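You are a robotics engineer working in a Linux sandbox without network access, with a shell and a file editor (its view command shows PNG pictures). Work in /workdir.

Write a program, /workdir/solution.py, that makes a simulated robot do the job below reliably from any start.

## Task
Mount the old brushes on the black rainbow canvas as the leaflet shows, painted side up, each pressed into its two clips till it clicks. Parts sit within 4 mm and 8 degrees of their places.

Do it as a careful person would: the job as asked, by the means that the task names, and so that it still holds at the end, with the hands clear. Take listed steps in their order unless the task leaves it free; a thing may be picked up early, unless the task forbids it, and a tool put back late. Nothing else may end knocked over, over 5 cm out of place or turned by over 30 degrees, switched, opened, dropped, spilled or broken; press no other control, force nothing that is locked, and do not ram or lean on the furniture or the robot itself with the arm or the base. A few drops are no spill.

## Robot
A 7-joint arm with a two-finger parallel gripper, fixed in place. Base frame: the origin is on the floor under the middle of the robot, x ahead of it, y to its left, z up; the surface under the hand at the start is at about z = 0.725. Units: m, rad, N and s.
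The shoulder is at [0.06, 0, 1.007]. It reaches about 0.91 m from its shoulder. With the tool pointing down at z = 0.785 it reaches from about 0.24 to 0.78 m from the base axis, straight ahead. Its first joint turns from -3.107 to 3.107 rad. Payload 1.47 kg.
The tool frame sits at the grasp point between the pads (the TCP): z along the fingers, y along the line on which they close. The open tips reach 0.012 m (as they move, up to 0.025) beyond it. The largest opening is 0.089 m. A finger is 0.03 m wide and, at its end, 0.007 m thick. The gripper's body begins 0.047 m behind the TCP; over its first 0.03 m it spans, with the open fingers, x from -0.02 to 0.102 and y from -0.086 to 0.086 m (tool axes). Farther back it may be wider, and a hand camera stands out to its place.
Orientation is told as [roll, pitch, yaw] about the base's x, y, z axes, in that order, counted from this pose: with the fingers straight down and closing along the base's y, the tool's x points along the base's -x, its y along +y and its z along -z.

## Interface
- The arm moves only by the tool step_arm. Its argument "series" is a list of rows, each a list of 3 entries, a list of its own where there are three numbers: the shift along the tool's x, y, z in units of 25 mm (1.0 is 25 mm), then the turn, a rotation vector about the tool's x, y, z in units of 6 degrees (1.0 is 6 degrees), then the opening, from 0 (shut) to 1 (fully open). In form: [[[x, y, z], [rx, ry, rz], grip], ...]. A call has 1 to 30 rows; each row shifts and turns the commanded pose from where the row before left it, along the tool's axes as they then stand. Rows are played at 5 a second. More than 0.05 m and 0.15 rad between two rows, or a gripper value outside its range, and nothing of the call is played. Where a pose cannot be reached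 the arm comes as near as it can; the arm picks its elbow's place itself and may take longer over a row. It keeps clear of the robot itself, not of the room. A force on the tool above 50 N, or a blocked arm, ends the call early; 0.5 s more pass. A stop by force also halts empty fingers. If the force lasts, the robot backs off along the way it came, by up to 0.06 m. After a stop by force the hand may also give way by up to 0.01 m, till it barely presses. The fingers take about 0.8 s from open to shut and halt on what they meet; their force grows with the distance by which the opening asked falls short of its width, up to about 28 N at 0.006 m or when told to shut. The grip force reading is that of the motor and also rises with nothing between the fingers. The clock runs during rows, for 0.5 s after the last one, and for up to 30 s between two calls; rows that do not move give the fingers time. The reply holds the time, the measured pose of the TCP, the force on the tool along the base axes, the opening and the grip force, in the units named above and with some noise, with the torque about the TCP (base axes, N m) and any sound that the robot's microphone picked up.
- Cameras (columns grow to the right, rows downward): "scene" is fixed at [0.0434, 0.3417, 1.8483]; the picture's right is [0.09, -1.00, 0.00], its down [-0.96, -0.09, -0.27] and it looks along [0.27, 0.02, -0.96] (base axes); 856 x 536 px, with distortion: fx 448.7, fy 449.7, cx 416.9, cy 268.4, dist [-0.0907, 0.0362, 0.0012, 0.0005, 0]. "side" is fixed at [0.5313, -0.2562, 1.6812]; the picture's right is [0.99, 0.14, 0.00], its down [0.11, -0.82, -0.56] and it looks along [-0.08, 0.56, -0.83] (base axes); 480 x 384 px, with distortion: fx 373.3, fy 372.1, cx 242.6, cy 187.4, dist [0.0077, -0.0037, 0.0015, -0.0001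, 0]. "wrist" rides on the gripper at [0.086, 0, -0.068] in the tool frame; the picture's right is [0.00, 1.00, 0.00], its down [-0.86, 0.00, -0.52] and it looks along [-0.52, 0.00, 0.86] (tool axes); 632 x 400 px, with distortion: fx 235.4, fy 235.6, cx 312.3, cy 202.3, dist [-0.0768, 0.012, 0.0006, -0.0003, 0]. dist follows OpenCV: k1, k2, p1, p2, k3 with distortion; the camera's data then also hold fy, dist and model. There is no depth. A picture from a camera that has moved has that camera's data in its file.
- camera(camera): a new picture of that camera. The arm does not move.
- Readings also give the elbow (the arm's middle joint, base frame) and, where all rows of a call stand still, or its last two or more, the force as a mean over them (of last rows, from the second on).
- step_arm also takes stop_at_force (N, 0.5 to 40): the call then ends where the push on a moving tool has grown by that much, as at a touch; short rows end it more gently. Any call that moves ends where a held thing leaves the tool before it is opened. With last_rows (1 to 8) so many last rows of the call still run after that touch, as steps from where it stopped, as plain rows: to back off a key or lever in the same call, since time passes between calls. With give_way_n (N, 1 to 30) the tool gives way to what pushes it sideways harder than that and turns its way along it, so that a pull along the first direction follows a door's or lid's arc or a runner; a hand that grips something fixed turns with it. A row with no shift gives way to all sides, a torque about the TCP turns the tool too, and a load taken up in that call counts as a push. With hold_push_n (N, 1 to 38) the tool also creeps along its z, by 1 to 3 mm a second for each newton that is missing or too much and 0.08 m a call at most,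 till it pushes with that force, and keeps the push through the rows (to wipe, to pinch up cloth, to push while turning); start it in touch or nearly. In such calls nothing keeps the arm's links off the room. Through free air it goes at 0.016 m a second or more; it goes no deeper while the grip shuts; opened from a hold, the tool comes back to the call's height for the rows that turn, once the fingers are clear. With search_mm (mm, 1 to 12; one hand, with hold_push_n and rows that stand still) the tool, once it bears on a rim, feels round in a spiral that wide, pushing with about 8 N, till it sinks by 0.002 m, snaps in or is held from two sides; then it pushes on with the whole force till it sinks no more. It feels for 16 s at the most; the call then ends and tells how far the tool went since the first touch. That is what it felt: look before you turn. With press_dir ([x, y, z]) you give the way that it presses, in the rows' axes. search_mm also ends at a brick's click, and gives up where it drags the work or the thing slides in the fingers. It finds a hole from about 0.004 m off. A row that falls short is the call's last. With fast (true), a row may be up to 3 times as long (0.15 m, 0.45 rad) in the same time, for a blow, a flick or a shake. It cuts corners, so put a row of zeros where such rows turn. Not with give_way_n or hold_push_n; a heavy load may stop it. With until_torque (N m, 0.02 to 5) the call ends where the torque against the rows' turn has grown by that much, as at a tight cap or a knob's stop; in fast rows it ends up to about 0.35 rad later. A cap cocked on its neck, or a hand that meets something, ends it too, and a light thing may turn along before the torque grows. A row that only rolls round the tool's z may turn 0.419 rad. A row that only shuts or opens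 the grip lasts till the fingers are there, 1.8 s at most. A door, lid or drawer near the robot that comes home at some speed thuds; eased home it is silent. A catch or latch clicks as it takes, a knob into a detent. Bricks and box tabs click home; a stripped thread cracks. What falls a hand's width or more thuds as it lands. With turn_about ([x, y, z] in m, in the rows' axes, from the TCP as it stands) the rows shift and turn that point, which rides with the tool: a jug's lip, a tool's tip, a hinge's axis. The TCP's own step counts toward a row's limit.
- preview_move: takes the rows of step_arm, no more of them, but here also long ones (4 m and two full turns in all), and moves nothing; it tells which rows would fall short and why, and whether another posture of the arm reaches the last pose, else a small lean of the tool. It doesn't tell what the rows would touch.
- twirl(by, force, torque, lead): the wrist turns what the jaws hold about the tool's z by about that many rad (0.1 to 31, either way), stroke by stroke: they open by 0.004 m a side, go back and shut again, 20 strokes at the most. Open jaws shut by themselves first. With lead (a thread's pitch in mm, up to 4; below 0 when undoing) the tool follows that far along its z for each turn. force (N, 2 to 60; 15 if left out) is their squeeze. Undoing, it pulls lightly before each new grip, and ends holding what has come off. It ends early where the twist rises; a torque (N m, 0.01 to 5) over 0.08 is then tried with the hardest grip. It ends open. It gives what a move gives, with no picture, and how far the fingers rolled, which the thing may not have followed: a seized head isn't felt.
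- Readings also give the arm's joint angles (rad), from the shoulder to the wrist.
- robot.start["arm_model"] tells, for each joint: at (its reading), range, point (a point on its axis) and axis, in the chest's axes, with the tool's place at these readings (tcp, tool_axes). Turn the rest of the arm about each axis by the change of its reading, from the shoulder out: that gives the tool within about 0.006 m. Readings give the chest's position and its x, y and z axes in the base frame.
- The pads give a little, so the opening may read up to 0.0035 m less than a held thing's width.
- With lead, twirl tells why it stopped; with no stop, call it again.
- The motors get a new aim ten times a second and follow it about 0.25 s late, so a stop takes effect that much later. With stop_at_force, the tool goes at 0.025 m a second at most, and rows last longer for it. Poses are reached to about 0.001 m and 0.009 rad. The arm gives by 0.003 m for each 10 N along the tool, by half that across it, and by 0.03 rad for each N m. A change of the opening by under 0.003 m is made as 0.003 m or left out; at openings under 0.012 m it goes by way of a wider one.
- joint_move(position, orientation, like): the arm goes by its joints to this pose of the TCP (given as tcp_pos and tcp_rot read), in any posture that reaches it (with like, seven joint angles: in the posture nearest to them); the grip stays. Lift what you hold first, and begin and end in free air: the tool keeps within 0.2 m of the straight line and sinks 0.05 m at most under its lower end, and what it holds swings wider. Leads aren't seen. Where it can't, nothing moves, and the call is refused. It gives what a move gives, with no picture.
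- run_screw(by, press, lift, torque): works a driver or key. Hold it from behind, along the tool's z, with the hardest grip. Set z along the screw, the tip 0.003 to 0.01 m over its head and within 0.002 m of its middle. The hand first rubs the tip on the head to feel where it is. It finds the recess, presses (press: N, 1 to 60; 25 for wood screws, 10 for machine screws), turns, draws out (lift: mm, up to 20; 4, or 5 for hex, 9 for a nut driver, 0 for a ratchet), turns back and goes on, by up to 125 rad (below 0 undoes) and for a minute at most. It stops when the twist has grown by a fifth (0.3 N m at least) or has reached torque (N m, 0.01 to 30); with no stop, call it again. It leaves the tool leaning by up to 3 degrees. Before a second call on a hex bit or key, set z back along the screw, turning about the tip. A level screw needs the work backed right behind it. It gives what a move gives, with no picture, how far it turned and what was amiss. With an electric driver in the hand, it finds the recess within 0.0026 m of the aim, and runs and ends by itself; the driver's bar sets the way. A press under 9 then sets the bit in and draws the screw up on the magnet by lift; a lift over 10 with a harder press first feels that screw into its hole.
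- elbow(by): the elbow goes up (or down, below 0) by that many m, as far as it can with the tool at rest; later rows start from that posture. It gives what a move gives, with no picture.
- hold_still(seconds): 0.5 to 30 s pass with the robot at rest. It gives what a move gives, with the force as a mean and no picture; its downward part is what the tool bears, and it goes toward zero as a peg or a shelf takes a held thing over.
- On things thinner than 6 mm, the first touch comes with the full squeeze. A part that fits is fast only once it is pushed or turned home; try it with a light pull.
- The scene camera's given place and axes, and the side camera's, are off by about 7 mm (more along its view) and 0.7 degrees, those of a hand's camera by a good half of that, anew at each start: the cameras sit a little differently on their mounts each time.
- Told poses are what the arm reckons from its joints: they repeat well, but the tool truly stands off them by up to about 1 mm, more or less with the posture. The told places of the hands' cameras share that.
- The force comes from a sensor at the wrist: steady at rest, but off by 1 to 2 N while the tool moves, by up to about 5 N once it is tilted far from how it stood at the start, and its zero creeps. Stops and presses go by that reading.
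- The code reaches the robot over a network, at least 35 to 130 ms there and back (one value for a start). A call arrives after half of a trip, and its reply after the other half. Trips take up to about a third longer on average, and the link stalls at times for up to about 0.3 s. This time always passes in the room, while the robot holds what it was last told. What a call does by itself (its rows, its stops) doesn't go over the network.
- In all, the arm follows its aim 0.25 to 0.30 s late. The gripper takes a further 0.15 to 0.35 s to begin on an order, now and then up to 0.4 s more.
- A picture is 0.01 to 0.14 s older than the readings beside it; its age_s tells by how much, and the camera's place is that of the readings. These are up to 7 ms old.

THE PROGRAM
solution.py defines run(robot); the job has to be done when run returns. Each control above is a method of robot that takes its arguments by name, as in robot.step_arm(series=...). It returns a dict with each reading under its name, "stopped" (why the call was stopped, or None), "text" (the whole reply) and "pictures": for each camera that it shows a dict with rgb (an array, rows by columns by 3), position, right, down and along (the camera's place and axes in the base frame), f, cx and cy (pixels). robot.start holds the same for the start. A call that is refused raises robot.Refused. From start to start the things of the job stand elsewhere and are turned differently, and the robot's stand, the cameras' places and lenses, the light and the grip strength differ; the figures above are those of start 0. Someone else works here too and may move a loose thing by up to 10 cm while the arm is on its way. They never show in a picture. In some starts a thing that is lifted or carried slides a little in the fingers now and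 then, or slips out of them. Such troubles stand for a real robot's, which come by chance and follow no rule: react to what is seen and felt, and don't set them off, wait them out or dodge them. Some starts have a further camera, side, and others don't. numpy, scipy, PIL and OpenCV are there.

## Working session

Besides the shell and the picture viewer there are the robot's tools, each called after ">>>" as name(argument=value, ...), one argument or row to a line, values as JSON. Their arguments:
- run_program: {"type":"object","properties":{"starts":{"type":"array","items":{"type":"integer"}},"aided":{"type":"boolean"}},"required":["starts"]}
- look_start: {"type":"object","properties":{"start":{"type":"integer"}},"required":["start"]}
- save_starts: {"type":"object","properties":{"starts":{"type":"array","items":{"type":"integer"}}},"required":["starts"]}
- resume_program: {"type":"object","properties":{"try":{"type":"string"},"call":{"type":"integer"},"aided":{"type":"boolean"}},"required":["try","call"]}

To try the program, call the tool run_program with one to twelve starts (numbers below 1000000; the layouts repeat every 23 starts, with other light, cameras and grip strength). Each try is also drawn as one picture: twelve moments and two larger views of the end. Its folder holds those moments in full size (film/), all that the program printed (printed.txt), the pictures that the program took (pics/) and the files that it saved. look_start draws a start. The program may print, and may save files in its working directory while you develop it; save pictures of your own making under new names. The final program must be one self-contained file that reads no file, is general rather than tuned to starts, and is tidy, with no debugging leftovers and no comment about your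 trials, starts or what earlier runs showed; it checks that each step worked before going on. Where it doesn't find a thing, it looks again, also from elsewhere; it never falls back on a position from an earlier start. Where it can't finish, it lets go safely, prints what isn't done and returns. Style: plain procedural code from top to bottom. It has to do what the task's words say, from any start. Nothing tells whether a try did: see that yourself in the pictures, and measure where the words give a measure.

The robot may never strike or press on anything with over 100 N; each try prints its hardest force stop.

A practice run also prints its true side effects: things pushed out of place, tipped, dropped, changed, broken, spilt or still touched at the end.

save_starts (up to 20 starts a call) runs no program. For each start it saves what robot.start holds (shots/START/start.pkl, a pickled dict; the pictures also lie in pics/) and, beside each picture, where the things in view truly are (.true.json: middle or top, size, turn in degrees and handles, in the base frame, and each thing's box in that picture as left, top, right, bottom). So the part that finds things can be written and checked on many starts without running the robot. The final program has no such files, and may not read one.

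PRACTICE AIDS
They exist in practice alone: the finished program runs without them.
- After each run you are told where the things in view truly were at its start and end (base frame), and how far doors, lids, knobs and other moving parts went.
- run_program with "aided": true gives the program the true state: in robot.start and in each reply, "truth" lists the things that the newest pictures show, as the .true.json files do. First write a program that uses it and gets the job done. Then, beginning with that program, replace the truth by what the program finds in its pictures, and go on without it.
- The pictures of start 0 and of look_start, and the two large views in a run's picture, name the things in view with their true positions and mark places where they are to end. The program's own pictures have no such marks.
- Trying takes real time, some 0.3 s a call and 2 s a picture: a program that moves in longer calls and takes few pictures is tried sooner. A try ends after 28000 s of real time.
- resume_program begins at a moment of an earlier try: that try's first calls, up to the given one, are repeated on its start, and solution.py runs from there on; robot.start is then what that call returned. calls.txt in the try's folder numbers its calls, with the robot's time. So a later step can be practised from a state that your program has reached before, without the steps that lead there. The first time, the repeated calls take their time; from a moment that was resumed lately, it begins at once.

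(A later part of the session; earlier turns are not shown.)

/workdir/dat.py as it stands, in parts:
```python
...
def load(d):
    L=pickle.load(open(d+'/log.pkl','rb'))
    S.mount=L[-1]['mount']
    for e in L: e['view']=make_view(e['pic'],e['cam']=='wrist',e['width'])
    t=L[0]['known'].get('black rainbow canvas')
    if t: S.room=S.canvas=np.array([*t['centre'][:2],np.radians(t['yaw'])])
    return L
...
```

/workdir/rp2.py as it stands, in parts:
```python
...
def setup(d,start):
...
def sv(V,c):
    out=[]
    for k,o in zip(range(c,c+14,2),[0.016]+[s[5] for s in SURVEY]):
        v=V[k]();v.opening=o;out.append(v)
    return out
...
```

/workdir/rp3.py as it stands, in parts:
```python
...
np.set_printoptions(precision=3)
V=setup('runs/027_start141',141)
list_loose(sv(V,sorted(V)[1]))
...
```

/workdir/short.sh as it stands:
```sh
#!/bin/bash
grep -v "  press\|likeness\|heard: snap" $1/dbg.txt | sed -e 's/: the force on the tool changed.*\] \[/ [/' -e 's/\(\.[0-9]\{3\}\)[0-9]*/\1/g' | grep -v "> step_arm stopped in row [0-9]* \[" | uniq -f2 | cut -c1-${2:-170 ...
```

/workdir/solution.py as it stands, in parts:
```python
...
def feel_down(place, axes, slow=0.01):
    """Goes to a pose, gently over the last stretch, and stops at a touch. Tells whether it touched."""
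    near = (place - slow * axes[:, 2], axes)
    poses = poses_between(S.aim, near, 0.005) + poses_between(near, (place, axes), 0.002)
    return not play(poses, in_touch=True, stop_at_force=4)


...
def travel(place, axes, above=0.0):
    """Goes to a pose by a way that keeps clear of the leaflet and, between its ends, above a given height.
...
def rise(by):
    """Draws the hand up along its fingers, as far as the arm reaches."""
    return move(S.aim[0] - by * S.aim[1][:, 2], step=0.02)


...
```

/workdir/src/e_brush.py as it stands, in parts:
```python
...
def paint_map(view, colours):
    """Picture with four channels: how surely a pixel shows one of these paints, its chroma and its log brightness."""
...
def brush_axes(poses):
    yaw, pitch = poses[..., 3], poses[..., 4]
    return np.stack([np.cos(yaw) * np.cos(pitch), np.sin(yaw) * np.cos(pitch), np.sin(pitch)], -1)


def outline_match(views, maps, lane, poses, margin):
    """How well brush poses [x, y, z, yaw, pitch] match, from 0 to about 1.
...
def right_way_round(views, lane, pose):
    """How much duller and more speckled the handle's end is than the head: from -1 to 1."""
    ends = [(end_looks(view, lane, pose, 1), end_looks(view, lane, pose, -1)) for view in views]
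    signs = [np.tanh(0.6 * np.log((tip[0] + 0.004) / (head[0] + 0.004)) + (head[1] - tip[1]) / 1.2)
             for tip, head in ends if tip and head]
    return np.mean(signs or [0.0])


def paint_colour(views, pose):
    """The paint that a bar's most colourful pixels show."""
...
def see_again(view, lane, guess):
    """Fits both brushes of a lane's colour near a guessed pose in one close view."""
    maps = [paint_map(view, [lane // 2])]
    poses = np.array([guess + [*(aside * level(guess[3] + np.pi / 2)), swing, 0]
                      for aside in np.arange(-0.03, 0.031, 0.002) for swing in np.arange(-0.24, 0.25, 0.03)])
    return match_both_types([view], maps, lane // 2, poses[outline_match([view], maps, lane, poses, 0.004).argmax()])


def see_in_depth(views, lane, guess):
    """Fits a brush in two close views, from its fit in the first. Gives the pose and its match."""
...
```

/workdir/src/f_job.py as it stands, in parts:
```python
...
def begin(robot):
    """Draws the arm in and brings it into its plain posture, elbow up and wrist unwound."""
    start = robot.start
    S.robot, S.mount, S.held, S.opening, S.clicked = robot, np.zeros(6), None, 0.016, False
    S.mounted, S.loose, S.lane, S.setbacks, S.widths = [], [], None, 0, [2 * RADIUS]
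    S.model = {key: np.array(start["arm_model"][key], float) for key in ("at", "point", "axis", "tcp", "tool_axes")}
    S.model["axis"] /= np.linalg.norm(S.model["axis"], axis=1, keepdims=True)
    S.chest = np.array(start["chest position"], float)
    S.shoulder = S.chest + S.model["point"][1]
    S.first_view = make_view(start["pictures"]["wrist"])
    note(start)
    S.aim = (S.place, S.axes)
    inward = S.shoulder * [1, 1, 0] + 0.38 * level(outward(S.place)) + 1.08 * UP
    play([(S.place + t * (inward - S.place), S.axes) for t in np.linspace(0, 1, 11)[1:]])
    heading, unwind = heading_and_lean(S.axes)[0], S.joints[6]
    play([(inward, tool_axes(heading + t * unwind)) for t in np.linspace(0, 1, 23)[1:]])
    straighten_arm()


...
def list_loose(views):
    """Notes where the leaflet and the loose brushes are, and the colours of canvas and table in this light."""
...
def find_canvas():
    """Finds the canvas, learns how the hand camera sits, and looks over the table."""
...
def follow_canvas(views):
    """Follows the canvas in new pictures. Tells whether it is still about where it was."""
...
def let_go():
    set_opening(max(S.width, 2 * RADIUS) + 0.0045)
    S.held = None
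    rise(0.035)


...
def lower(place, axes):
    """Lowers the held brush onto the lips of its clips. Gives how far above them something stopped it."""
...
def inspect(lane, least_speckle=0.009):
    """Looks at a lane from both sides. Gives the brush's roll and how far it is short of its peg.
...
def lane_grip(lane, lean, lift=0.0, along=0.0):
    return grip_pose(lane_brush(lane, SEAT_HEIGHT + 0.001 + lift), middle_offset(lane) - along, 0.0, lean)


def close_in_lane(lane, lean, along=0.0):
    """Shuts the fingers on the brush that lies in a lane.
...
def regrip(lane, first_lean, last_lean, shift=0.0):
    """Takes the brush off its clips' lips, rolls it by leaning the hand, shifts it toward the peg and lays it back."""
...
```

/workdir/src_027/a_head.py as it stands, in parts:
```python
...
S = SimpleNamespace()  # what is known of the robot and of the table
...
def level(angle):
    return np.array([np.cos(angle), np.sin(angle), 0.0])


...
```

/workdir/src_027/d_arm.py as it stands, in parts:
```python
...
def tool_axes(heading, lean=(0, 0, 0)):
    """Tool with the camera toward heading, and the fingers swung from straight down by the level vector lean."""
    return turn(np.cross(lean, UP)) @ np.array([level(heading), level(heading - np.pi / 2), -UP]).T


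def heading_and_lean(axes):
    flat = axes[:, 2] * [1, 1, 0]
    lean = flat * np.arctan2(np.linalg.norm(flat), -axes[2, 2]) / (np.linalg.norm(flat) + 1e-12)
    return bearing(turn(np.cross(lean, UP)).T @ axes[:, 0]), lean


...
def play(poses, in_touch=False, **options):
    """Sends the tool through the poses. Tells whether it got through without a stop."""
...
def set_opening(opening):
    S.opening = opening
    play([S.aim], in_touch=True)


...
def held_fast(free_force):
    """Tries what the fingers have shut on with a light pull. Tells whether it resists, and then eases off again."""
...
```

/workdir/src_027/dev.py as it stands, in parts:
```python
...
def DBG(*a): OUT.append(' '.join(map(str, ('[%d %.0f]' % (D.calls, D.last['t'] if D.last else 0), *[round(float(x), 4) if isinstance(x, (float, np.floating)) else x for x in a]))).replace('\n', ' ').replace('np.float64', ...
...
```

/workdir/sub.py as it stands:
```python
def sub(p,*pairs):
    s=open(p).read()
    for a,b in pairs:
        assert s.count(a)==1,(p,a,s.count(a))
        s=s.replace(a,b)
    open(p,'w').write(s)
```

View /tmp/m1.png

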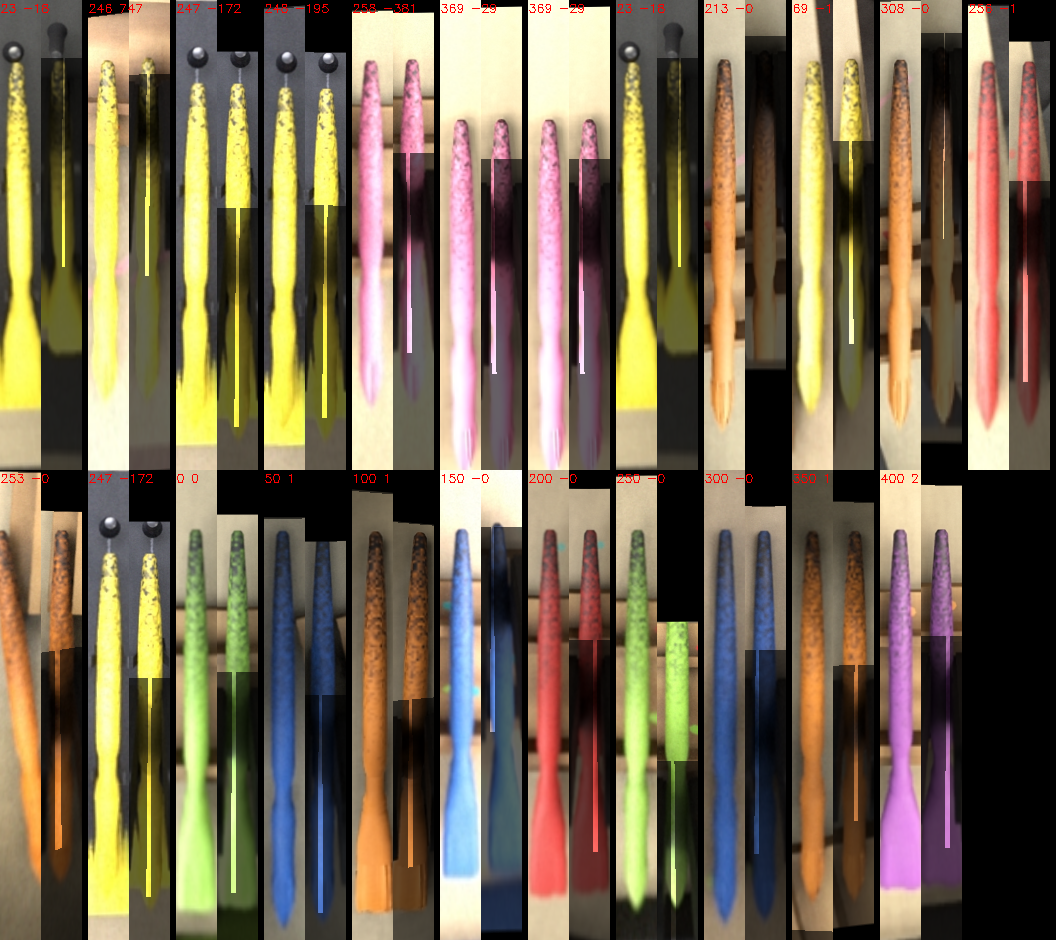

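```bash
cd /workdir && cat > rp4.py <<'E'
from rp2 import *
np.set_printoptions(precision=3)
V=setup('runs/027_start141',141)
list_loose(sv(V,sorted(V)[1]))
S.mounted=[0,1];S.lane=2
def ex(c,lane,found):
    side=V[c]();top=V[c+2]();top.opening=0.045
    fits=see_again(side,lane,found.fits[lane][0]);print(' side',[(k,p,round(float(m),2)) for k,(p,m) in fits.items()],paint_colour([side],fits[lane][0]))
    views=[side,top]
    fits={k:see_in_depth(views,k,f[0]) for k,f in fits.items()};print(' depth',[(k,p,round(float(m),2)) for k,(p,m) in fits.items()],right_way_round(views,lane,fits[lane][0]))
    return views,fits[lane][0]
found=min((b for b in S.loose if b.colour==1),key=lambda b:np.linalg.norm(b.pose[:2]-[0.118,0.336]))
views,pose=ex(85,2,found)
v=V[91]();v.opening=0.008;slides=np.arange(-0.11,0.111,0.004);a=brush_axes(pose)
poses=np.array([pose+[*(s*a+w*level(pose[3]+np.pi/2)),y,0] for s in slides for w in (-0.001,0,0.001) for y in (-0.02,0,0.02)])
print(outline_match([v],[paint_map(v,[1])],2,poses,0.002).reshape(len(slides),-1).max(1).round(2))
ks=sorted(V)
for c in (121,143,165,189,528):
    k=ks.index(c)
    while np.linalg.norm(V[ks[k]]().place-V[ks[1]]().place)>0.03:k-=1
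    vs=sv(V,ks[k]);follow_canvas(vs[:1]);
    if c==528:S.mounted=[0,1]+list(range(3,14))
    list_loose(vs)
    ys=[b for b in S.loose if b.colour==1];print(c,[(b.pose,round(float(b.match),2)) for b in ys])
    found=min(ys,key=lambda b:np.linalg.norm(b.pose[:2]-[0.28,0.5]))
    ex(c,2,found)
E
python rp4.py
```

```text
 side [(2, array([ 0.12 ,  0.337,  0.734, -0.652, -0.002]), 0.76), (3, array([ 0.125,  0.339,  0.742, -0.647, -0.   ]), 0.69)] 1
 depth [(2, array([ 0.118,  0.336,  0.731, -0.645,  0.   ]), 0.65), (3, array([ 0.121,  0.333,  0.731, -0.639,  0.   ]), 0.55)] 0.9504175
[ 0.    0.    0.    0.    0.   -0.07 -0.07 -0.16 -0.16 -0.24 -0.35 -0.43 -0.18 -0.14 -0.07 -0.12 -0.07 -0.04 -0.04 -0.02  0.04  0.12  0.17  0.19  0.25  0.29  0.32  0.36  0.41  0.53  0.54  0.56  0.55
  0.56  0.57  0.57  0.57  0.58  0.58  0.57  0.53  0.52  0.53  0.51  0.48  0.48  0.49  0.46  0.44  0.44  0.45  0.4   0.38  0.37  0.37  0.36]
121 [(array([0.29 , 0.52 , 0.769, 0.804, 0.114]), 0.73), (array([0.54 , 0.09 , 0.75 , 2.404, 0.02 ]), 0.44)]
 side [(2, array([ 0.281,  0.523,  0.756,  0.895, -0.026]), 0.69), (3, array([ 0.288,  0.52 ,  0.768,  0.862, -0.012]), 0.65)] 1
 depth [(2, array([0.291, 0.52 , 0.77 , 0.817, 0.039]), 0.56), (3, array([0.288, 0.517, 0.77 , 0.812, 0.027]), 0.63)] 0.9763005
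143 [(array([0.29 , 0.52 , 0.769, 0.784, 0.097]), 0.67), (array([0.54 , 0.09 , 0.75 , 2.403, 0.023]), 0.46)]
 side [(2, array([ 0.282,  0.522,  0.757,  0.892, -0.021]), 0.69), (3, array([ 0.288,  0.52 ,  0.768,  0.868, -0.008]), 0.65)] 1
 depth [(2, array([0.292, 0.52 , 0.771, 0.815, 0.033]), 0.56), (3, array([0.288, 0.517, 0.771, 0.813, 0.026]), 0.63)] 0.98347867
165 [(array([0.291, 0.521, 0.77 , 0.808, 0.12 ]), 0.71), (array([0.54 , 0.09 , 0.75 , 2.402, 0.016]), 0.46)]
 side [(2, array([ 0.281,  0.523,  0.757,  0.901, -0.036]), 0.7), (3, array([ 0.287,  0.521,  0.766,  0.882, -0.023]), 0.66)] 1
 depth [(2, array([0.291, 0.52 , 0.771, 0.814, 0.037]), 0.56), (3, array([0.288, 0.517, 0.771, 0.813, 0.029]), 0.62)] 0.9805799
189 [(array([0.291, 0.521, 0.77 , 0.784, 0.093]), 0.67), (array([0.54 , 0.09 , 0.75 , 2.403, 0.024]), 0.47)]
 side [(2, array([ 0.281,  0.522,  0.757,  0.893, -0.023]), 0.7), (3, array([ 0.286,  0.523,  0.763,  0.91 , -0.06 ]), 0.66)] 1
 depth [(2, array([0.291, 0.52 , 0.771, 0.814, 0.038]), 0.56), (3, array([0.288, 0.517, 0.771, 0.812, 0.028]), 0.63)] 0.98229074Traceback (most recent call last):
  File "/workdir/rp4.py", line 21, in <module>
    vs=sv(V,ks[k]);follow_canvas(vs[:1]);
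  File "/workdir/rp2.py", line 16, in sv
    v=V[k]();v.opening=o;out.append(v)
      ~^^^
KeyError: 532
```

```bash
cd /workdir && cat > mkx.sh <<'E'
#!/bin/bash
# mkx.sh experiment.py : dev build whose job is the experiment, for resume_program
cd /workdir
python - "$1" <<'P'
import sys,glob,pickle,numpy as np
st=pickle.load(open(sorted(glob.glob('shots/*/start.pkl'))[0],'rb'))
text=''.join(open('src/%s.py'%n).read() for n in 'a_head b_cam c_canvas d_arm e_brush f_job'.split())
model={k:np.array(v).tolist() for k,v in st['arm_model'].items() if k in ("at","point","axis","tcp","tool_axes")}
text+='''
def restart(robot):
    r=robot.hold_still(seconds=0.5)
    r['arm_model']=%r
    r['pictures']={c:robot.r.camera(camera=c)['pictures'][c] for c in ('scene','wrist')}
    robot.start=r
    begin(robot); find_canvas()
'''%model+open(sys.argv[1]).read()+open('src/dev.py').read()
open('solution.py','w').write(text)
P
python -m py_compile solution.py
E
chmod +x mkx.sh; cat > x1.py <<'E'
def run(robot):
    restart(robot)
    lane=S.lane=1; S.mounted=[k for k in range(14) if k!=lane]; S.clicked=False
    DBG('STATE',inspect(lane))
    for opening in (0.0185,0.016):
        for lean in (0.35,-0.35,0.42,-0.42,0.49,-0.49):
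            place, axes = lane_grip(lane, lean)
            S.opening=opening
            travel(place-0.03*axes[:,2],axes); f0=S.force
            t=feel_down(place,axes)
            DBG('TRY',opening,lean,t,'short',(place-S.place)@axes*1000,S.force-f0)
            rise(0.035)
    for pair in ((0.39,-0.39),(0.39,-0.39),(0.39,-0.39),(-0.39,0.39),(-0.39,0.39),(0.35,-0.35),(0.35,-0.35)):
        ok=regrip(lane,*pair)
        st=inspect(lane)
        DBG('STATE',pair,ok,S.clicked,st and (np.degrees(st[0]),st[1]*1000))
E
./mkx.sh x1.py; sed -n '/^def lane_grip/,/^def press/p' src/f_job.py
```

```text
def lane_grip(lane, lean, lift=0.0, along=0.0):
    return grip_pose(lane_brush(lane, SEAT_HEIGHT + 0.001 + lift), middle_offset(lane) - along, 0.0, lean)


def close_in_lane(lane, lean, along=0.0):
    """Shuts the fingers on the brush that lies in a lane.

    Gives the force reading from free air, or None if they hold nothing."""
    place, axes = lane_grip(lane, lean, along=along)
    S.opening = 0.0185
    if travel(place - 0.03 * axes[:, 2], axes):
        free_force = S.force
        feel_down(place, axes)
        if (place - S.place) @ axes[:, 2] < 0.003:
            set_opening(0.0)
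        DBG('lane grip', lean, along, S.width, (S.place - place) @ axes * 1000)
        if 0.009 < S.width < 0.0145:
            return free_force
    return None


def on_edge(lane):
    """Tells from its width between upright fingers whether the eight-sided handle lies on an edge instead of a face."""
    wider = close_in_lane(lane, 0.0) is not None and S.width > np.median(S.widths) + 0.00055
    let_go()
    return wider


def regrip(lane, first_lean, last_lean, shift=0.0):
    """Takes the brush off its clips' lips, rolls it by leaning the hand, shifts it toward the peg and lays it back."""
    start = -np.clip(shift, -0.007, 0.007)
    free_force = close_in_lane(lane, first_lean, start)
    if free_force is not None and not S.clicked:
        S.clicked = held_fast(free_force)
    if free_force is not None and not S.clicked:
        DBG('regrip', first_lean, last_lean, shift)
        steps = np.linspace([start, first_lean], [start + shift, last_lean], 7)
        play([lane_grip(lane, lean, 0.005, along) for along, lean in steps])
        lower(*lane_grip(lane, last_lean, 0.0, start + shift))
    let_go()
    return free_force is not None


def set_right(lane, steps, shift):
    """Rolls the brush to the right by so many of its handle's eight faces, and shifts it toward the peg."""
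    leans = [(0.0, 0.58)] * steps + [(0.0, 0.0)] if steps >= 0 else [(0.56, 0.0)] * -steps
    return all(S.clicked or regrip(lane, *pair, shift if k == 0 else 0.0) for k, pair in enumerate(leans))


def press(lane):
```

>>> resume_program(
  try="027_start147",
  call=528,
  aided=true,
)

```text
start 147: the program ran to its end; ended at 863 s after 5 calls; force stops 0; side effects: none; picture: runs/028_start147/film.png
truly, at the start (base frame, m): black rainbow canvas middle [0.435, -0.115, 0.744], turned -90.0 degrees; flat green brush middle [0.339, 0.253, 0.749], turned -2.0 degrees; pointed green brush middle [0.431, 0.245, 0.749], turned -2.0 degrees; flat yellow brush middle [0.264, 0.266, 0.731], turned 177.0 degrees; pointed yellow brush middle [0.45, -0.445, 0.75], turned 175.0 degrees; pointed orange brush middle [0.674, -0.527, 0.731], turned 157.0 degrees; flat orange brush middle [0.523, 0.246, 0.749], turned -2.0 degrees; flat red brush middle [0.654, 0.239, 0.731], turned -22.0 degrees; pointed red brush middle [0.474, 0.288, 0.747], turned 0.0 degrees; flat pink brush middle [0.587, -0.488, 0.749], turned 171.0 degrees; pointed pink brush middle [0.36, -0.447, 0.749], turned 171.0 degrees; pointed purple brush middle [0.54, -0.491, 0.749], turned 171.0 degrees; flat purple brush middle [0.495, -0.476, 0.749], turned 171.0 degrees; pointed blue brush middle [0.569, 0.245, 0.749], turned -2.0 degrees; flat blue brush middle [0.405, -0.459, 0.749], turned 171.0 degrees; brush picture leaflet middle [0.712, -0.156, 0.858], turned -88.0 degrees
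truly, at the end (base frame, m): black rainbow canvas middle [0.441, -0.121, 0.744], turned -89.0 degrees; flat green brush middle [0.439, 0.055, 0.757], turned -89.0 degrees; pointed green brush middle [0.437, 0.028, 0.757], turned 91.0 degrees; flat yellow brush middle [0.435, 0.001, 0.757], turned -89.0 degrees; pointed yellow brush middle [0.423, -0.026, 0.757], turned -89.0 degrees; pointed orange brush middle [0.43, -0.053, 0.757], turned -89.0 degrees; flat orange brush middle [0.433, -0.08, 0.757], turned -90.0 degrees; flat red brush middle [0.44, -0.107, 0.757], turned -89.0 degrees; pointed red brush middle [0.436, -0.134, 0.757], turned -89.0 degrees; flat pink brush middle [0.43, -0.161, 0.757], turned -89.0 degrees; pointed pink brush middle [0.43, -0.188, 0.757], turned -90.0 degrees; pointed purple brush middle [0.446, -0.215, 0.757], turned -89.0 degrees; flat purple brush middle [0.435, -0.242, 0.757], turned -90.0 degrees; pointed blue brush middle [0.441, -0.269, 0.757], turned -89.0 degrees; flat blue brush middle [0.433, -0.296, 0.757], turned -89.0 degrees; brush picture leaflet middle [0.712, -0.156, 0.858], turned -88.0 degrees
Traceback (most recent call last):
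  File "solution.py", line 1505, in run
    try: _run(Rec(robot))
         ~~~~^^^^^^^^^^^^
  File "solution.py", line 1446, in run
    restart(robot)
    ~~~~~~~^^^^^^^
  File "solution.py", line 1444, in restart
    begin(robot); find_canvas()
    ~~~~~^^^^^^^
  File "solution.py", line 883, in begin
    play([(inward, tool_axes(heading + t * unwind)) for t in np.linspace(0, 1, 23)[1:]])
    ~~~~^^^^^^^^^^^^^^^^^^^^^^^^^^^^^^^^^^^^^^^^^^^^^^^^^^^^^^^^^^^^^^^^^^^^^^^^^^^^^^^^
  File "solution.py", line 400, in play
    reply = S.robot.step_arm(series=rows, **options)
  File "solution.py", line 1487, in f
    r = getattr(s.r, name)(**kw); D.calls += 1
Refused: row 1 steps farther than a row can; nothing moved
```

```bash
cd /workdir && python - <<'E'
from sub import sub
sub('src/f_job.py',("heading, unwind = heading_and_lean(S.axes)[0], S.joints[6]","(heading, lean), unwind = heading_and_lean(S.axes), S.joints[6]"),("tool_axes(heading + t * unwind))","tool_axes(heading + t * unwind, (1 - t) * lean))"))
E
./mkx.sh x1.py
```

```text
(no output)
```

>>> resume_program(
  try="027_start147",
  call=528,
  aided=true,
)

```text
start 147: the program ran to its end; ended at 1062 s after 123 calls; force stops 0; side effects: none; picture: runs/029_start147/film.png
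truly, at the start (base frame, m): black rainbow canvas middle [0.435, -0.115, 0.744], turned -90.0 degrees; flat green brush middle [0.339, 0.253, 0.749], turned -2.0 degrees; pointed green brush middle [0.431, 0.245, 0.749], turned -2.0 degrees; flat yellow brush middle [0.264, 0.266, 0.731], turned 177.0 degrees; pointed yellow brush middle [0.45, -0.445, 0.75], turned 175.0 degrees; pointed orange brush middle [0.674, -0.527, 0.731], turned 157.0 degrees; flat orange brush middle [0.523, 0.246, 0.749], turned -2.0 degrees; flat red brush middle [0.654, 0.239, 0.731], turned -22.0 degrees; pointed red brush middle [0.474, 0.288, 0.747], turned 0.0 degrees; flat pink brush middle [0.587, -0.488, 0.749], turned 171.0 degrees; pointed pink brush middle [0.36, -0.447, 0.749], turned 171.0 degrees; pointed purple brush middle [0.54, -0.491, 0.749], turned 171.0 degrees; flat purple brush middle [0.495, -0.476, 0.749], turned 171.0 degrees; pointed blue brush middle [0.569, 0.245, 0.749], turned -2.0 degrees; flat blue brush middle [0.405, -0.459, 0.749], turned 171.0 degrees; brush picture leaflet middle [0.712, -0.156, 0.858], turned -88.0 degrees
truly, at the end (base frame, m): black rainbow canvas middle [0.442, -0.12, 0.744], turned -90.0 degrees; flat green brush middle [0.442, 0.055, 0.757], turned -90.0 degrees; pointed green brush middle [0.439, 0.028, 0.757], turned 90.0 degrees; flat yellow brush middle [0.437, 0.001, 0.757], turned -90.0 degrees; pointed yellow brush middle [0.425, -0.026, 0.757], turned -89.0 degrees; pointed orange brush middle [0.432, -0.053, 0.757], turned -89.0 degrees; flat orange brush middle [0.435, -0.08, 0.757], turned -90.0 degrees; flat red brush middle [0.442, -0.107, 0.757], turned -90.0 degrees; pointed red brush middle [0.438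, -0.134, 0.757], turned -90.0 degrees; flat pink brush middle [0.431, -0.161, 0.757], turned -90.0 degrees; pointed pink brush middle [0.432, -0.188, 0.757], turned -90.0 degrees; pointed purple brush middle [0.447, -0.215, 0.757], turned -90.0 degrees; flat purple brush middle [0.436, -0.242, 0.757], turned -90.0 degrees; pointed blue brush middle [0.442, -0.269, 0.757], turned -90.0 degrees; flat blue brush middle [0.434, -0.296, 0.757], turned -89.0 degrees; brush picture leaflet middle [0.712, -0.156, 0.858], turned -88.0 degrees
```

```bash
cd /workdir && d=$(ls -d runs/* | tail -1); echo $d; ./short.sh $d 200 | tail -70
```

```text
runs/029_start147
[1 860]   > hold_still None [] [0.08, 0.091, -0.297, 2.588, 0.253, 0.279, -0.456]
[19 890] canvas [ 0.442 -0.121 -1.561] 0.634 [-2.88  -1.827  0.681 -3.817 -0.044  4.768]
[19 890] leaflet [ 0.044  0.176 -0.743] 0.916 cast [0.024 0.004] [0.066 0.166]
[19 890] loose 0:0.65/0.05 0:0.39/0.02 1:0.68/-0.01 1:0.66/0.06 1:0.38/-0.11 1:0.31/0.03 2:0.79/0.06 2:0.77/0.02 3:0.75/0.06 3:0.72/0.08 4:0.36/-0.00 4:0.35/-0.01 5:0.69/-0.08 5:0.64/0.07 6:0.59/0.03 
[21 910]   truth in lane [-0.547  1.651  0.   ] 180.0 135
[23 913] track [-0.093  1.711 -0.081] 0.8 0.804
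[23 913] inspect 122.5 -0.5 0.925 0.017
[23 913] STATE ((2.138), (-0.000))
[25 917] TRY 0.018 0.35 True short [ 0.261 -0.031 11.522] [0.1 0.4 0.7]
[28 922] TRY 0.018 -0.35 True short [-0.247 -0.633 11.066] [-0.6 -0.1  1. ]
[31 927] TRY 0.018 0.42 True short [ 0.084  0.521 13.39 ] [-0.2  0.7  0.8]
[34 932] TRY 0.018 -0.42 True short [-0.985  0.21  13.497] [-0.2 -0.1  1.2]
[37 938] TRY 0.018 0.49 True short [ 0.418  0.093 15.311] [-0.4  0.1  0.9]
[40 943] TRY 0.018 -0.49 True short [-1.015  0.279 15.283] [0.  0.1 1.2]
[43 948] TRY 0.016 0.35 True short [0.337 1.093 7.599] [0.2 0.7 0.2]
[46 953] TRY 0.016 -0.35 True short [ 0.062 -1.235 10.101] [-0.4  0.   0.9]
[49 959] TRY 0.016 0.42 True short [ 0.264  1.288 10.199] [-0.1  1.1  0.3]
[52 964] TRY 0.016 -0.42 True short [-0.174 -0.542 12.504] [-0.3 -0.1  1.1]
[55 969] TRY 0.016 0.49 True short [-0.378 -0.502 15.062] [-0.6  0.   0.8]
[58 974] TRY 0.016 -0.49 True short [ 0.094 -0.365 14.6  ] [ 0.  -0.9  1. ]
[61 979] lane grip 0.39 -0.0 0.018 [  0.316   0.675 -12.929]
[65 984]   truth in lane [0.5  0.05 0.  ] 180.0 135
[67 987] track [ 1.64  -0.133 -4.08 ] 0.8 0.817
[67 987] inspect 122.5 -1.0 0.933 0.018
[67 987] STATE (0.39, -0.39) False False ((122.500), (-0.999))
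[69 990] lane grip 0.39 -0.0 0.018 [ -0.169  -0.421 -12.37 ]
[73 995]   truth in lane [0.5  0.05 0.  ] 180.0 135
[75 998] track [-0.077  0.305 -0.427] 0.866 0.804
[75 998] inspect 122.5 -0.5 0.934 0.020
[75 998] STATE (0.39, -0.39) False False ((122.500), (-0.499))
[77 1002] lane grip 0.39 -0.0 0.018 [  0.249  -0.191 -12.357]
[81 1006]   truth in lane [0.5  0.05 0.  ] 180.0 135
[83 1009] track [ 0.022 -0.663  0.506] 0.8 0.790
[83 1009] inspect 122.5 -1.0 0.944 0.019
[83 1009] STATE (0.39, -0.39) False False ((122.500), (-0.999))
[85 1013] lane grip -0.39 -0.0 0.018 [  0.137   0.732 -12.135]
[89 1017]   truth in lane [0.5  0.05 0.  ] 180.0 135
[91 1020] track [ 0.027  0.989 -1.126] 0.733 0.0
[93 1022]   truth in lane [0.5  0.05 0.  ] 180.0 135
[93 1022] track [ 0.483 -1.     0.524] 1.0 0.965
[95 1025]   truth in lane [0.5  0.05 0.  ] 180.0 135
[97 1028] track [-0.215  1.514 -0.496] 0.8 0.804
[97 1028] inspect 122.5 -0.5 0.936 0.019
[97 1028] STATE (-0.39, 0.39) False False ((122.500), (-0.499))
[99 1032] lane grip -0.39 -0.0 0.018 [  1.079  -0.043 -12.562]
[103 1036]   truth in lane [0.5  0.05 0.  ] 180.0 135
[105 1039] track [-0.086  0.154  0.021] 0.8 0.804
[105 1039] inspect 122.5 -1.0 0.924 0.016
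[105 1039] STATE (-0.39, 0.39) False False ((122.500), (-0.999))
[107 1043] lane grip 0.35 -0.0 0.018 [  0.533  -0.598 -11.186]
[111 1048]   truth in lane [0.5  0.05 0.  ] 180.0 135
[113 1050] track [ 0.088 -0.572 -0.269] 0.8 0.804
[113 1050] inspect 122.5 -1.0 0.937 0.019
[113 1050] STATE (0.35, -0.35) False False ((122.500), (-0.999))
[115 1054] lane grip 0.35 -0.0 0.018 [  0.202   0.306 -11.409]
[119 1059]   truth in lane [0.5  0.05 0.  ] 180.0 135
[121 1062] track [-0.309 -0.271 -0.833] 0.866 0.804
[121 1062] inspect 122.5 -0.5 0.944 0.020
[121 1062] STATE (0.35, -0.35) False False ((122.500), (-0.499))
[121 1062] cpu 19.463 pictures 27
```

```bash
cd /workdir && cat > x2.py <<'E'
def run(robot):
    restart(robot)
    lane=S.lane=1; S.mounted=[k for k in range(14) if k!=lane]; S.clicked=False
    DBG('STATE',inspect(lane))
    f0=close_in_lane(lane,0.0)
    DBG('FAST',f0 is not None and held_fast(f0))
    for lift in (0.001,0.004):
        for sign in (1,-1):
            play([lane_grip(lane,0,lift)]*3,in_touch=True); f0=S.force
            for lean in np.arange(0.1,0.71,0.1)*sign:
                play([lane_grip(lane,lean,lift)]*2,in_touch=True)
                DBG('LEAN',lift,round(lean,2),S.force-f0,(S.place-S.aim[0])*1000)
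                if np.linalg.norm(S.force-f0)>2.5: break
            play([lane_grip(lane,l,lift) for l in np.linspace(lean,0,7)],in_touch=True)
    lower(*lane_grip(lane,0.0)); let_go()
    st=inspect(lane); DBG('STATE',S.clicked,st and (np.degrees(st[0]),st[1]*1000))
    for first,last,lift in ((0.2,-0.35,0.002),(0.2,-0.35,0.002),(0.0,-0.5,0.003),(0.0,-0.5,0.003),(0.25,-0.25,0.001),(0.25,-0.25,0.001)):
        f0=close_in_lane(lane,0.0)
        if f0 is not None:
            if first:
                set_opening(0.0155)
                play([lane_grip(lane,l,0.001) for l in np.linspace(0,first,4)],in_touch=True)
                set_opening(0.0); DBG('W',S.width,S.force-f0)
            play([lane_grip(lane,l,0.004) for l in np.linspace(first,last,7)]+[lane_grip(lane,last,lift)],in_touch=True)
            DBG('F',S.force-f0)
            set_opening(0.0155); DBG('F open',S.force-f0)
            play([lane_grip(lane,l,lift+h) for l,h in zip(np.linspace(last,last/2,4),(0.002,0.005,0.009,0.014))],in_touch=True)
        rise(0.035)
        st=inspect(lane); DBG('STATE',first,last,S.clicked,st and (np.degrees(st[0]),st[1]*1000))
E
./mkx.sh x2.py
```

```text
(no output)
```

>>> resume_program(
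  try="027_start147",
  call=528,
  aided=true,
)

```text
start 147: the program ran to its end; ended at 1101 s after 150 calls; force stops 0; side effects: none; picture: runs/030_start147/film.png
truly, at the start (base frame, m): black rainbow canvas middle [0.435, -0.115, 0.744], turned -90.0 degrees; flat green brush middle [0.339, 0.253, 0.749], turned -2.0 degrees; pointed green brush middle [0.431, 0.245, 0.749], turned -2.0 degrees; flat yellow brush middle [0.264, 0.266, 0.731], turned 177.0 degrees; pointed yellow brush middle [0.45, -0.445, 0.75], turned 175.0 degrees; pointed orange brush middle [0.674, -0.527, 0.731], turned 157.0 degrees; flat orange brush middle [0.523, 0.246, 0.749], turned -2.0 degrees; flat red brush middle [0.654, 0.239, 0.731], turned -22.0 degrees; pointed red brush middle [0.474, 0.288, 0.747], turned 0.0 degrees; flat pink brush middle [0.587, -0.488, 0.749], turned 171.0 degrees; pointed pink brush middle [0.36, -0.447, 0.749], turned 171.0 degrees; pointed purple brush middle [0.54, -0.491, 0.749], turned 171.0 degrees; flat purple brush middle [0.495, -0.476, 0.749], turned 171.0 degrees; pointed blue brush middle [0.569, 0.245, 0.749], turned -2.0 degrees; flat blue brush middle [0.405, -0.459, 0.749], turned 171.0 degrees; brush picture leaflet middle [0.712, -0.156, 0.858], turned -88.0 degrees
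truly, at the end (base frame, m): black rainbow canvas middle [0.438, -0.111, 0.744], turned -89.0 degrees; flat green brush middle [0.436, 0.065, 0.757], turned -89.0 degrees; pointed green brush middle [0.433, 0.038, 0.758], turned 89.0 degrees; flat yellow brush middle [0.432, 0.011, 0.757], turned -89.0 degrees; pointed yellow brush middle [0.42, -0.016, 0.757], turned -89.0 degrees; pointed orange brush middle [0.427, -0.043, 0.757], turned -89.0 degrees; flat orange brush middle [0.431, -0.07, 0.757], turned -89.0 degrees; flat red brush middle [0.438, -0.097, 0.757], turned -89.0 degrees; pointed red brush middle [0.434, -0.124, 0.757], turned -89.0 degrees; flat pink brush middle [0.428, -0.151, 0.757], turned -89.0 degrees; pointed pink brush middle [0.428, -0.179, 0.757], turned -89.0 degrees; pointed purple brush middle [0.444, -0.205, 0.757], turned -89.0 degrees; flat purple brush middle [0.433, -0.232, 0.757], turned -89.0 degrees; pointed blue brush middle [0.439, -0.259, 0.757], turned -89.0 degrees; flat blue brush middle [0.431, -0.286, 0.757], turned -89.0 degrees; brush picture leaflet middle [0.712, -0.156, 0.858], turned -88.0 degrees
```

```bash
cd /workdir && d=$(ls -d runs/* | tail -1); echo $d; grep -v "track\|inspect" $d/dbg.txt | cut -c1-150 | tail -80
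```

```text
runs/030_start147
[21 914]   truth in lane [-0.547  1.651  0.   ] 180.0 135
[23 917]   truth in lane [-0.547  1.651  0.   ] 180.0 135
[25 919]   truth in lane [-0.547  1.651  0.   ] 180.0 135
[27 922]   truth in lane [-0.547  1.651  0.   ] 180.0 135
[29 925]   truth in lane [-0.547  1.651  0.   ] 180.0 135
[29 925] STATE ((2.181661564992912), (-0.0004999999999999935))
[31 930]   > step_arm stopped in row 11: the force on the tool changed by as much as was ask ["stopped in row 11: the force on the tool changed by as 
[32 931] lane grip 0.0 0.0 0.012 [ 0.814  0.494 -2.5  ]
[33 933]   pull [ 0.1 -0.3  0.6] [ 0.  -0.2  0.3]
[33 933] FAST False
[35 935] LEAN 0.001 0.1 [ 1.7  0.2 -2.1] [-0.402  0.111  1.2  ]
[38 939] LEAN 0.001 -0.1 [-0.3  0.  -0.4] [-0.259  0.018  1.4  ]
[39 940] LEAN 0.001 -0.2 [ 0.5  0.  -1.4] [-0.238  0.341  1.399]
[40 941] LEAN 0.001 -0.3 [ 0.9 -0.5 -0.7] [-0.018 -0.096  1.293]
[41 942]   > OFF [0.202 0.027 3.179] [0.195, 0.162, 0.061, 2.461, -0.618, 0.726, 0.749] [-3.8, -1.4, 10.6]
[41 942] LEAN 0.001 -0.4 [-1.8 -1.4  5.7] [0.202 0.027 3.179]
[44 947] LEAN 0.004 0.1 [-0.2 -1.4  0.8] [ 0.198 -0.089 -0.1  ]
[45 948] LEAN 0.004 0.2 [ 0.2 -0.3  0.3] [-0.123  0.088 -0.001]
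[46 949] LEAN 0.004 0.3 [ 0.2 -0.7  1.1] [-0.243  0.625  0.393]
[47 950] LEAN 0.004 0.4 [ 1.1 -0.2  0.5] [-0.463  0.102 -0.421]
[48 951] LEAN 0.004 0.5 [0.1 0.5 3.8] [-0.582  0.402  0.648]
[51 955] LEAN 0.004 -0.1 [-0.5  1.2  0. ] [-0.359  0.218 -0.3  ]
[52 956] LEAN 0.004 -0.2 [-0.4  0.2  0.2] [-0.038  0.541 -0.101]
[53 957] LEAN 0.004 -0.3 [-0.6  0.8  0.3] [-0.218  0.304 -0.407]
[54 958] LEAN 0.004 -0.4 [-0.6  0.  -0.5] [-0.398  0.627  0.279]
[55 960] LEAN 0.004 -0.5 [-1.2 -0.5  2.5] [-0.179  0.126  0.648]
[58 964] laid 0 [-0.376 -0.418 -1.4  ] [-0.8 -0.2  3.4] 0.012 [-0.005  0.089  0.084  2.573 -0.035  0.487  0.099]
[62 969]   truth in lane [ 0.418 -0.366  0.   ] 180.0 135
[64 972]   truth in lane [ 0.418 -0.366  0.   ] 180.0 135
[66 974]   truth in lane [ 0.418 -0.366  0.   ] 180.0 135
[68 977]   truth in lane [ 0.418 -0.366  0.   ] 180.0 135
[70 980]   truth in lane [ 0.418 -0.366  0.   ] 180.0 135
[70 980] STATE False ((122.50000000000001), (1.5000000000000082))
[72 985]   > step_arm stopped in row 11: the force on the tool changed by as much as was ask ["stopped in row 11: the force on the tool changed by as 
[73 986] lane grip 0.0 0.0 0.012 [ 0.786 -0.093 -2.5  ]
[76 990] W 0.0127 [0.4 0.2 0. ]
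[77 992] F [-0.8  0.3  1.9]
[78 994] F open [-1.1 -2.2  4.4]
[82 998]   truth in lane [-0.565  0.651  0.   ] 180.0 135
[84 1001]   truth in lane [-0.565  0.651  0.   ] 180.0 135
[84 1001] STATE 0.2 -0.35 False ((122.50000000000001), (6.938893903907228e-15))
[86 1006]   > step_arm stopped in row 11: the force on the tool changed by as much as was ask ["stopped in row 11: the force on the tool changed by as
[87 1007] lane grip 0.0 0.0 0.012 [-0.509 -0.011 -1.9  ]
[90 1012] W 0.0127 [ 0.6 -1.6  0.1]
[91 1014] F [-0.7  0.9  1.8]
[92 1015] F open [-1.6 -2.6  4.7]
[96 1020]   truth in lane [-0.565  0.651  0.   ] 180.0 135
[98 1022]   truth in lane [-0.565  0.651  0.   ] 180.0 135
[98 1022] STATE 0.2 -0.35 False ((119.99999999999999), (-0.4999999999999935))
[100 1027]   > step_arm stopped in row 11: the force on the tool changed by as much as was ask ["stopped in row 11: the force on the tool changed by a
[101 1028] lane grip 0.0 0.0 0.012 [ 0.592 -0.101 -2.4  ]
[102 1030] F [-2.3 -1.3  7.3]
[103 1033] F open [-1.  -1.6  1.7]
[107 1037]   truth in lane [0.435 0.634 0.   ] 180.0 135
[109 1040]   truth in lane [0.435 0.634 0.   ] 180.0 135
[109 1040] STATE 0.0 -0.5 False ((122.50000000000001), (-0.4999999999999935))
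[111 1045]   > step_arm stopped in row 11: the force on the tool changed by as much as was ask ["stopped in row 11: the force on the tool changed by a
[112 1046] lane grip 0.0 0.0 0.012 [-0.029  0.717 -1.4  ]
[113 1048] F [-1.2 -2.   5. ]
[114 1050] F open [-1.5 -2.7  2.7]
[118 1055]   truth in lane [0.435 0.634 0.   ] 180.0 135
[120 1058]   truth in lane [0.435 0.634 0.   ] 180.0 135
[120 1058] STATE 0.0 -0.5 False ((125.00000000000001), (-0.4999999999999935))
[122 1062]   > step_arm stopped in row 10: the force on the tool changed by as much as was ask ["stopped in row 10: the force on the tool changed by a
[123 1063] lane grip 0.0 0.0 0.012 [-0.155 -0.333 -2.3  ]
[126 1068] W 0.0124 [-0.7 -0.1  3.9]
[127 1070] F [-4.1 -0.3  7.6]
[128 1072] F open [-0.3 -2.5  1.1]
[132 1076]   truth in lane [-0.565  0.651  1.   ] 178.0 117
[134 1079]   truth in lane [-0.565  0.651  1.   ] 178.0 117
[134 1079] STATE 0.25 -0.25 False ((100.0), (6.938893903907228e-15))
[136 1084]   > step_arm stopped in row 10: the force on the tool changed by as much as was ask ["stopped in row 10: the force on the tool changed by a
[137 1085] lane grip 0.0 0.0 0.0127 [ 0.357  0.401 -2.5  ]
[140 1089] W 0.0124 [-1.  -2.2  2.8]
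[141 1092] F [-0.7  0.   1.5]
[142 1093] F open [1.  2.1 0.6]
[146 1098]   truth in lane [-0.565  0.651  1.   ] 178.0 118
[148 1101]   truth in lane [-0.565  0.651  1.   ] 178.0 118
[148 1101] STATE 0.25 -0.25 False ((102.5), (6.938893903907228e-15))
[148 1101] cpu 22.8292 pictures 30
```

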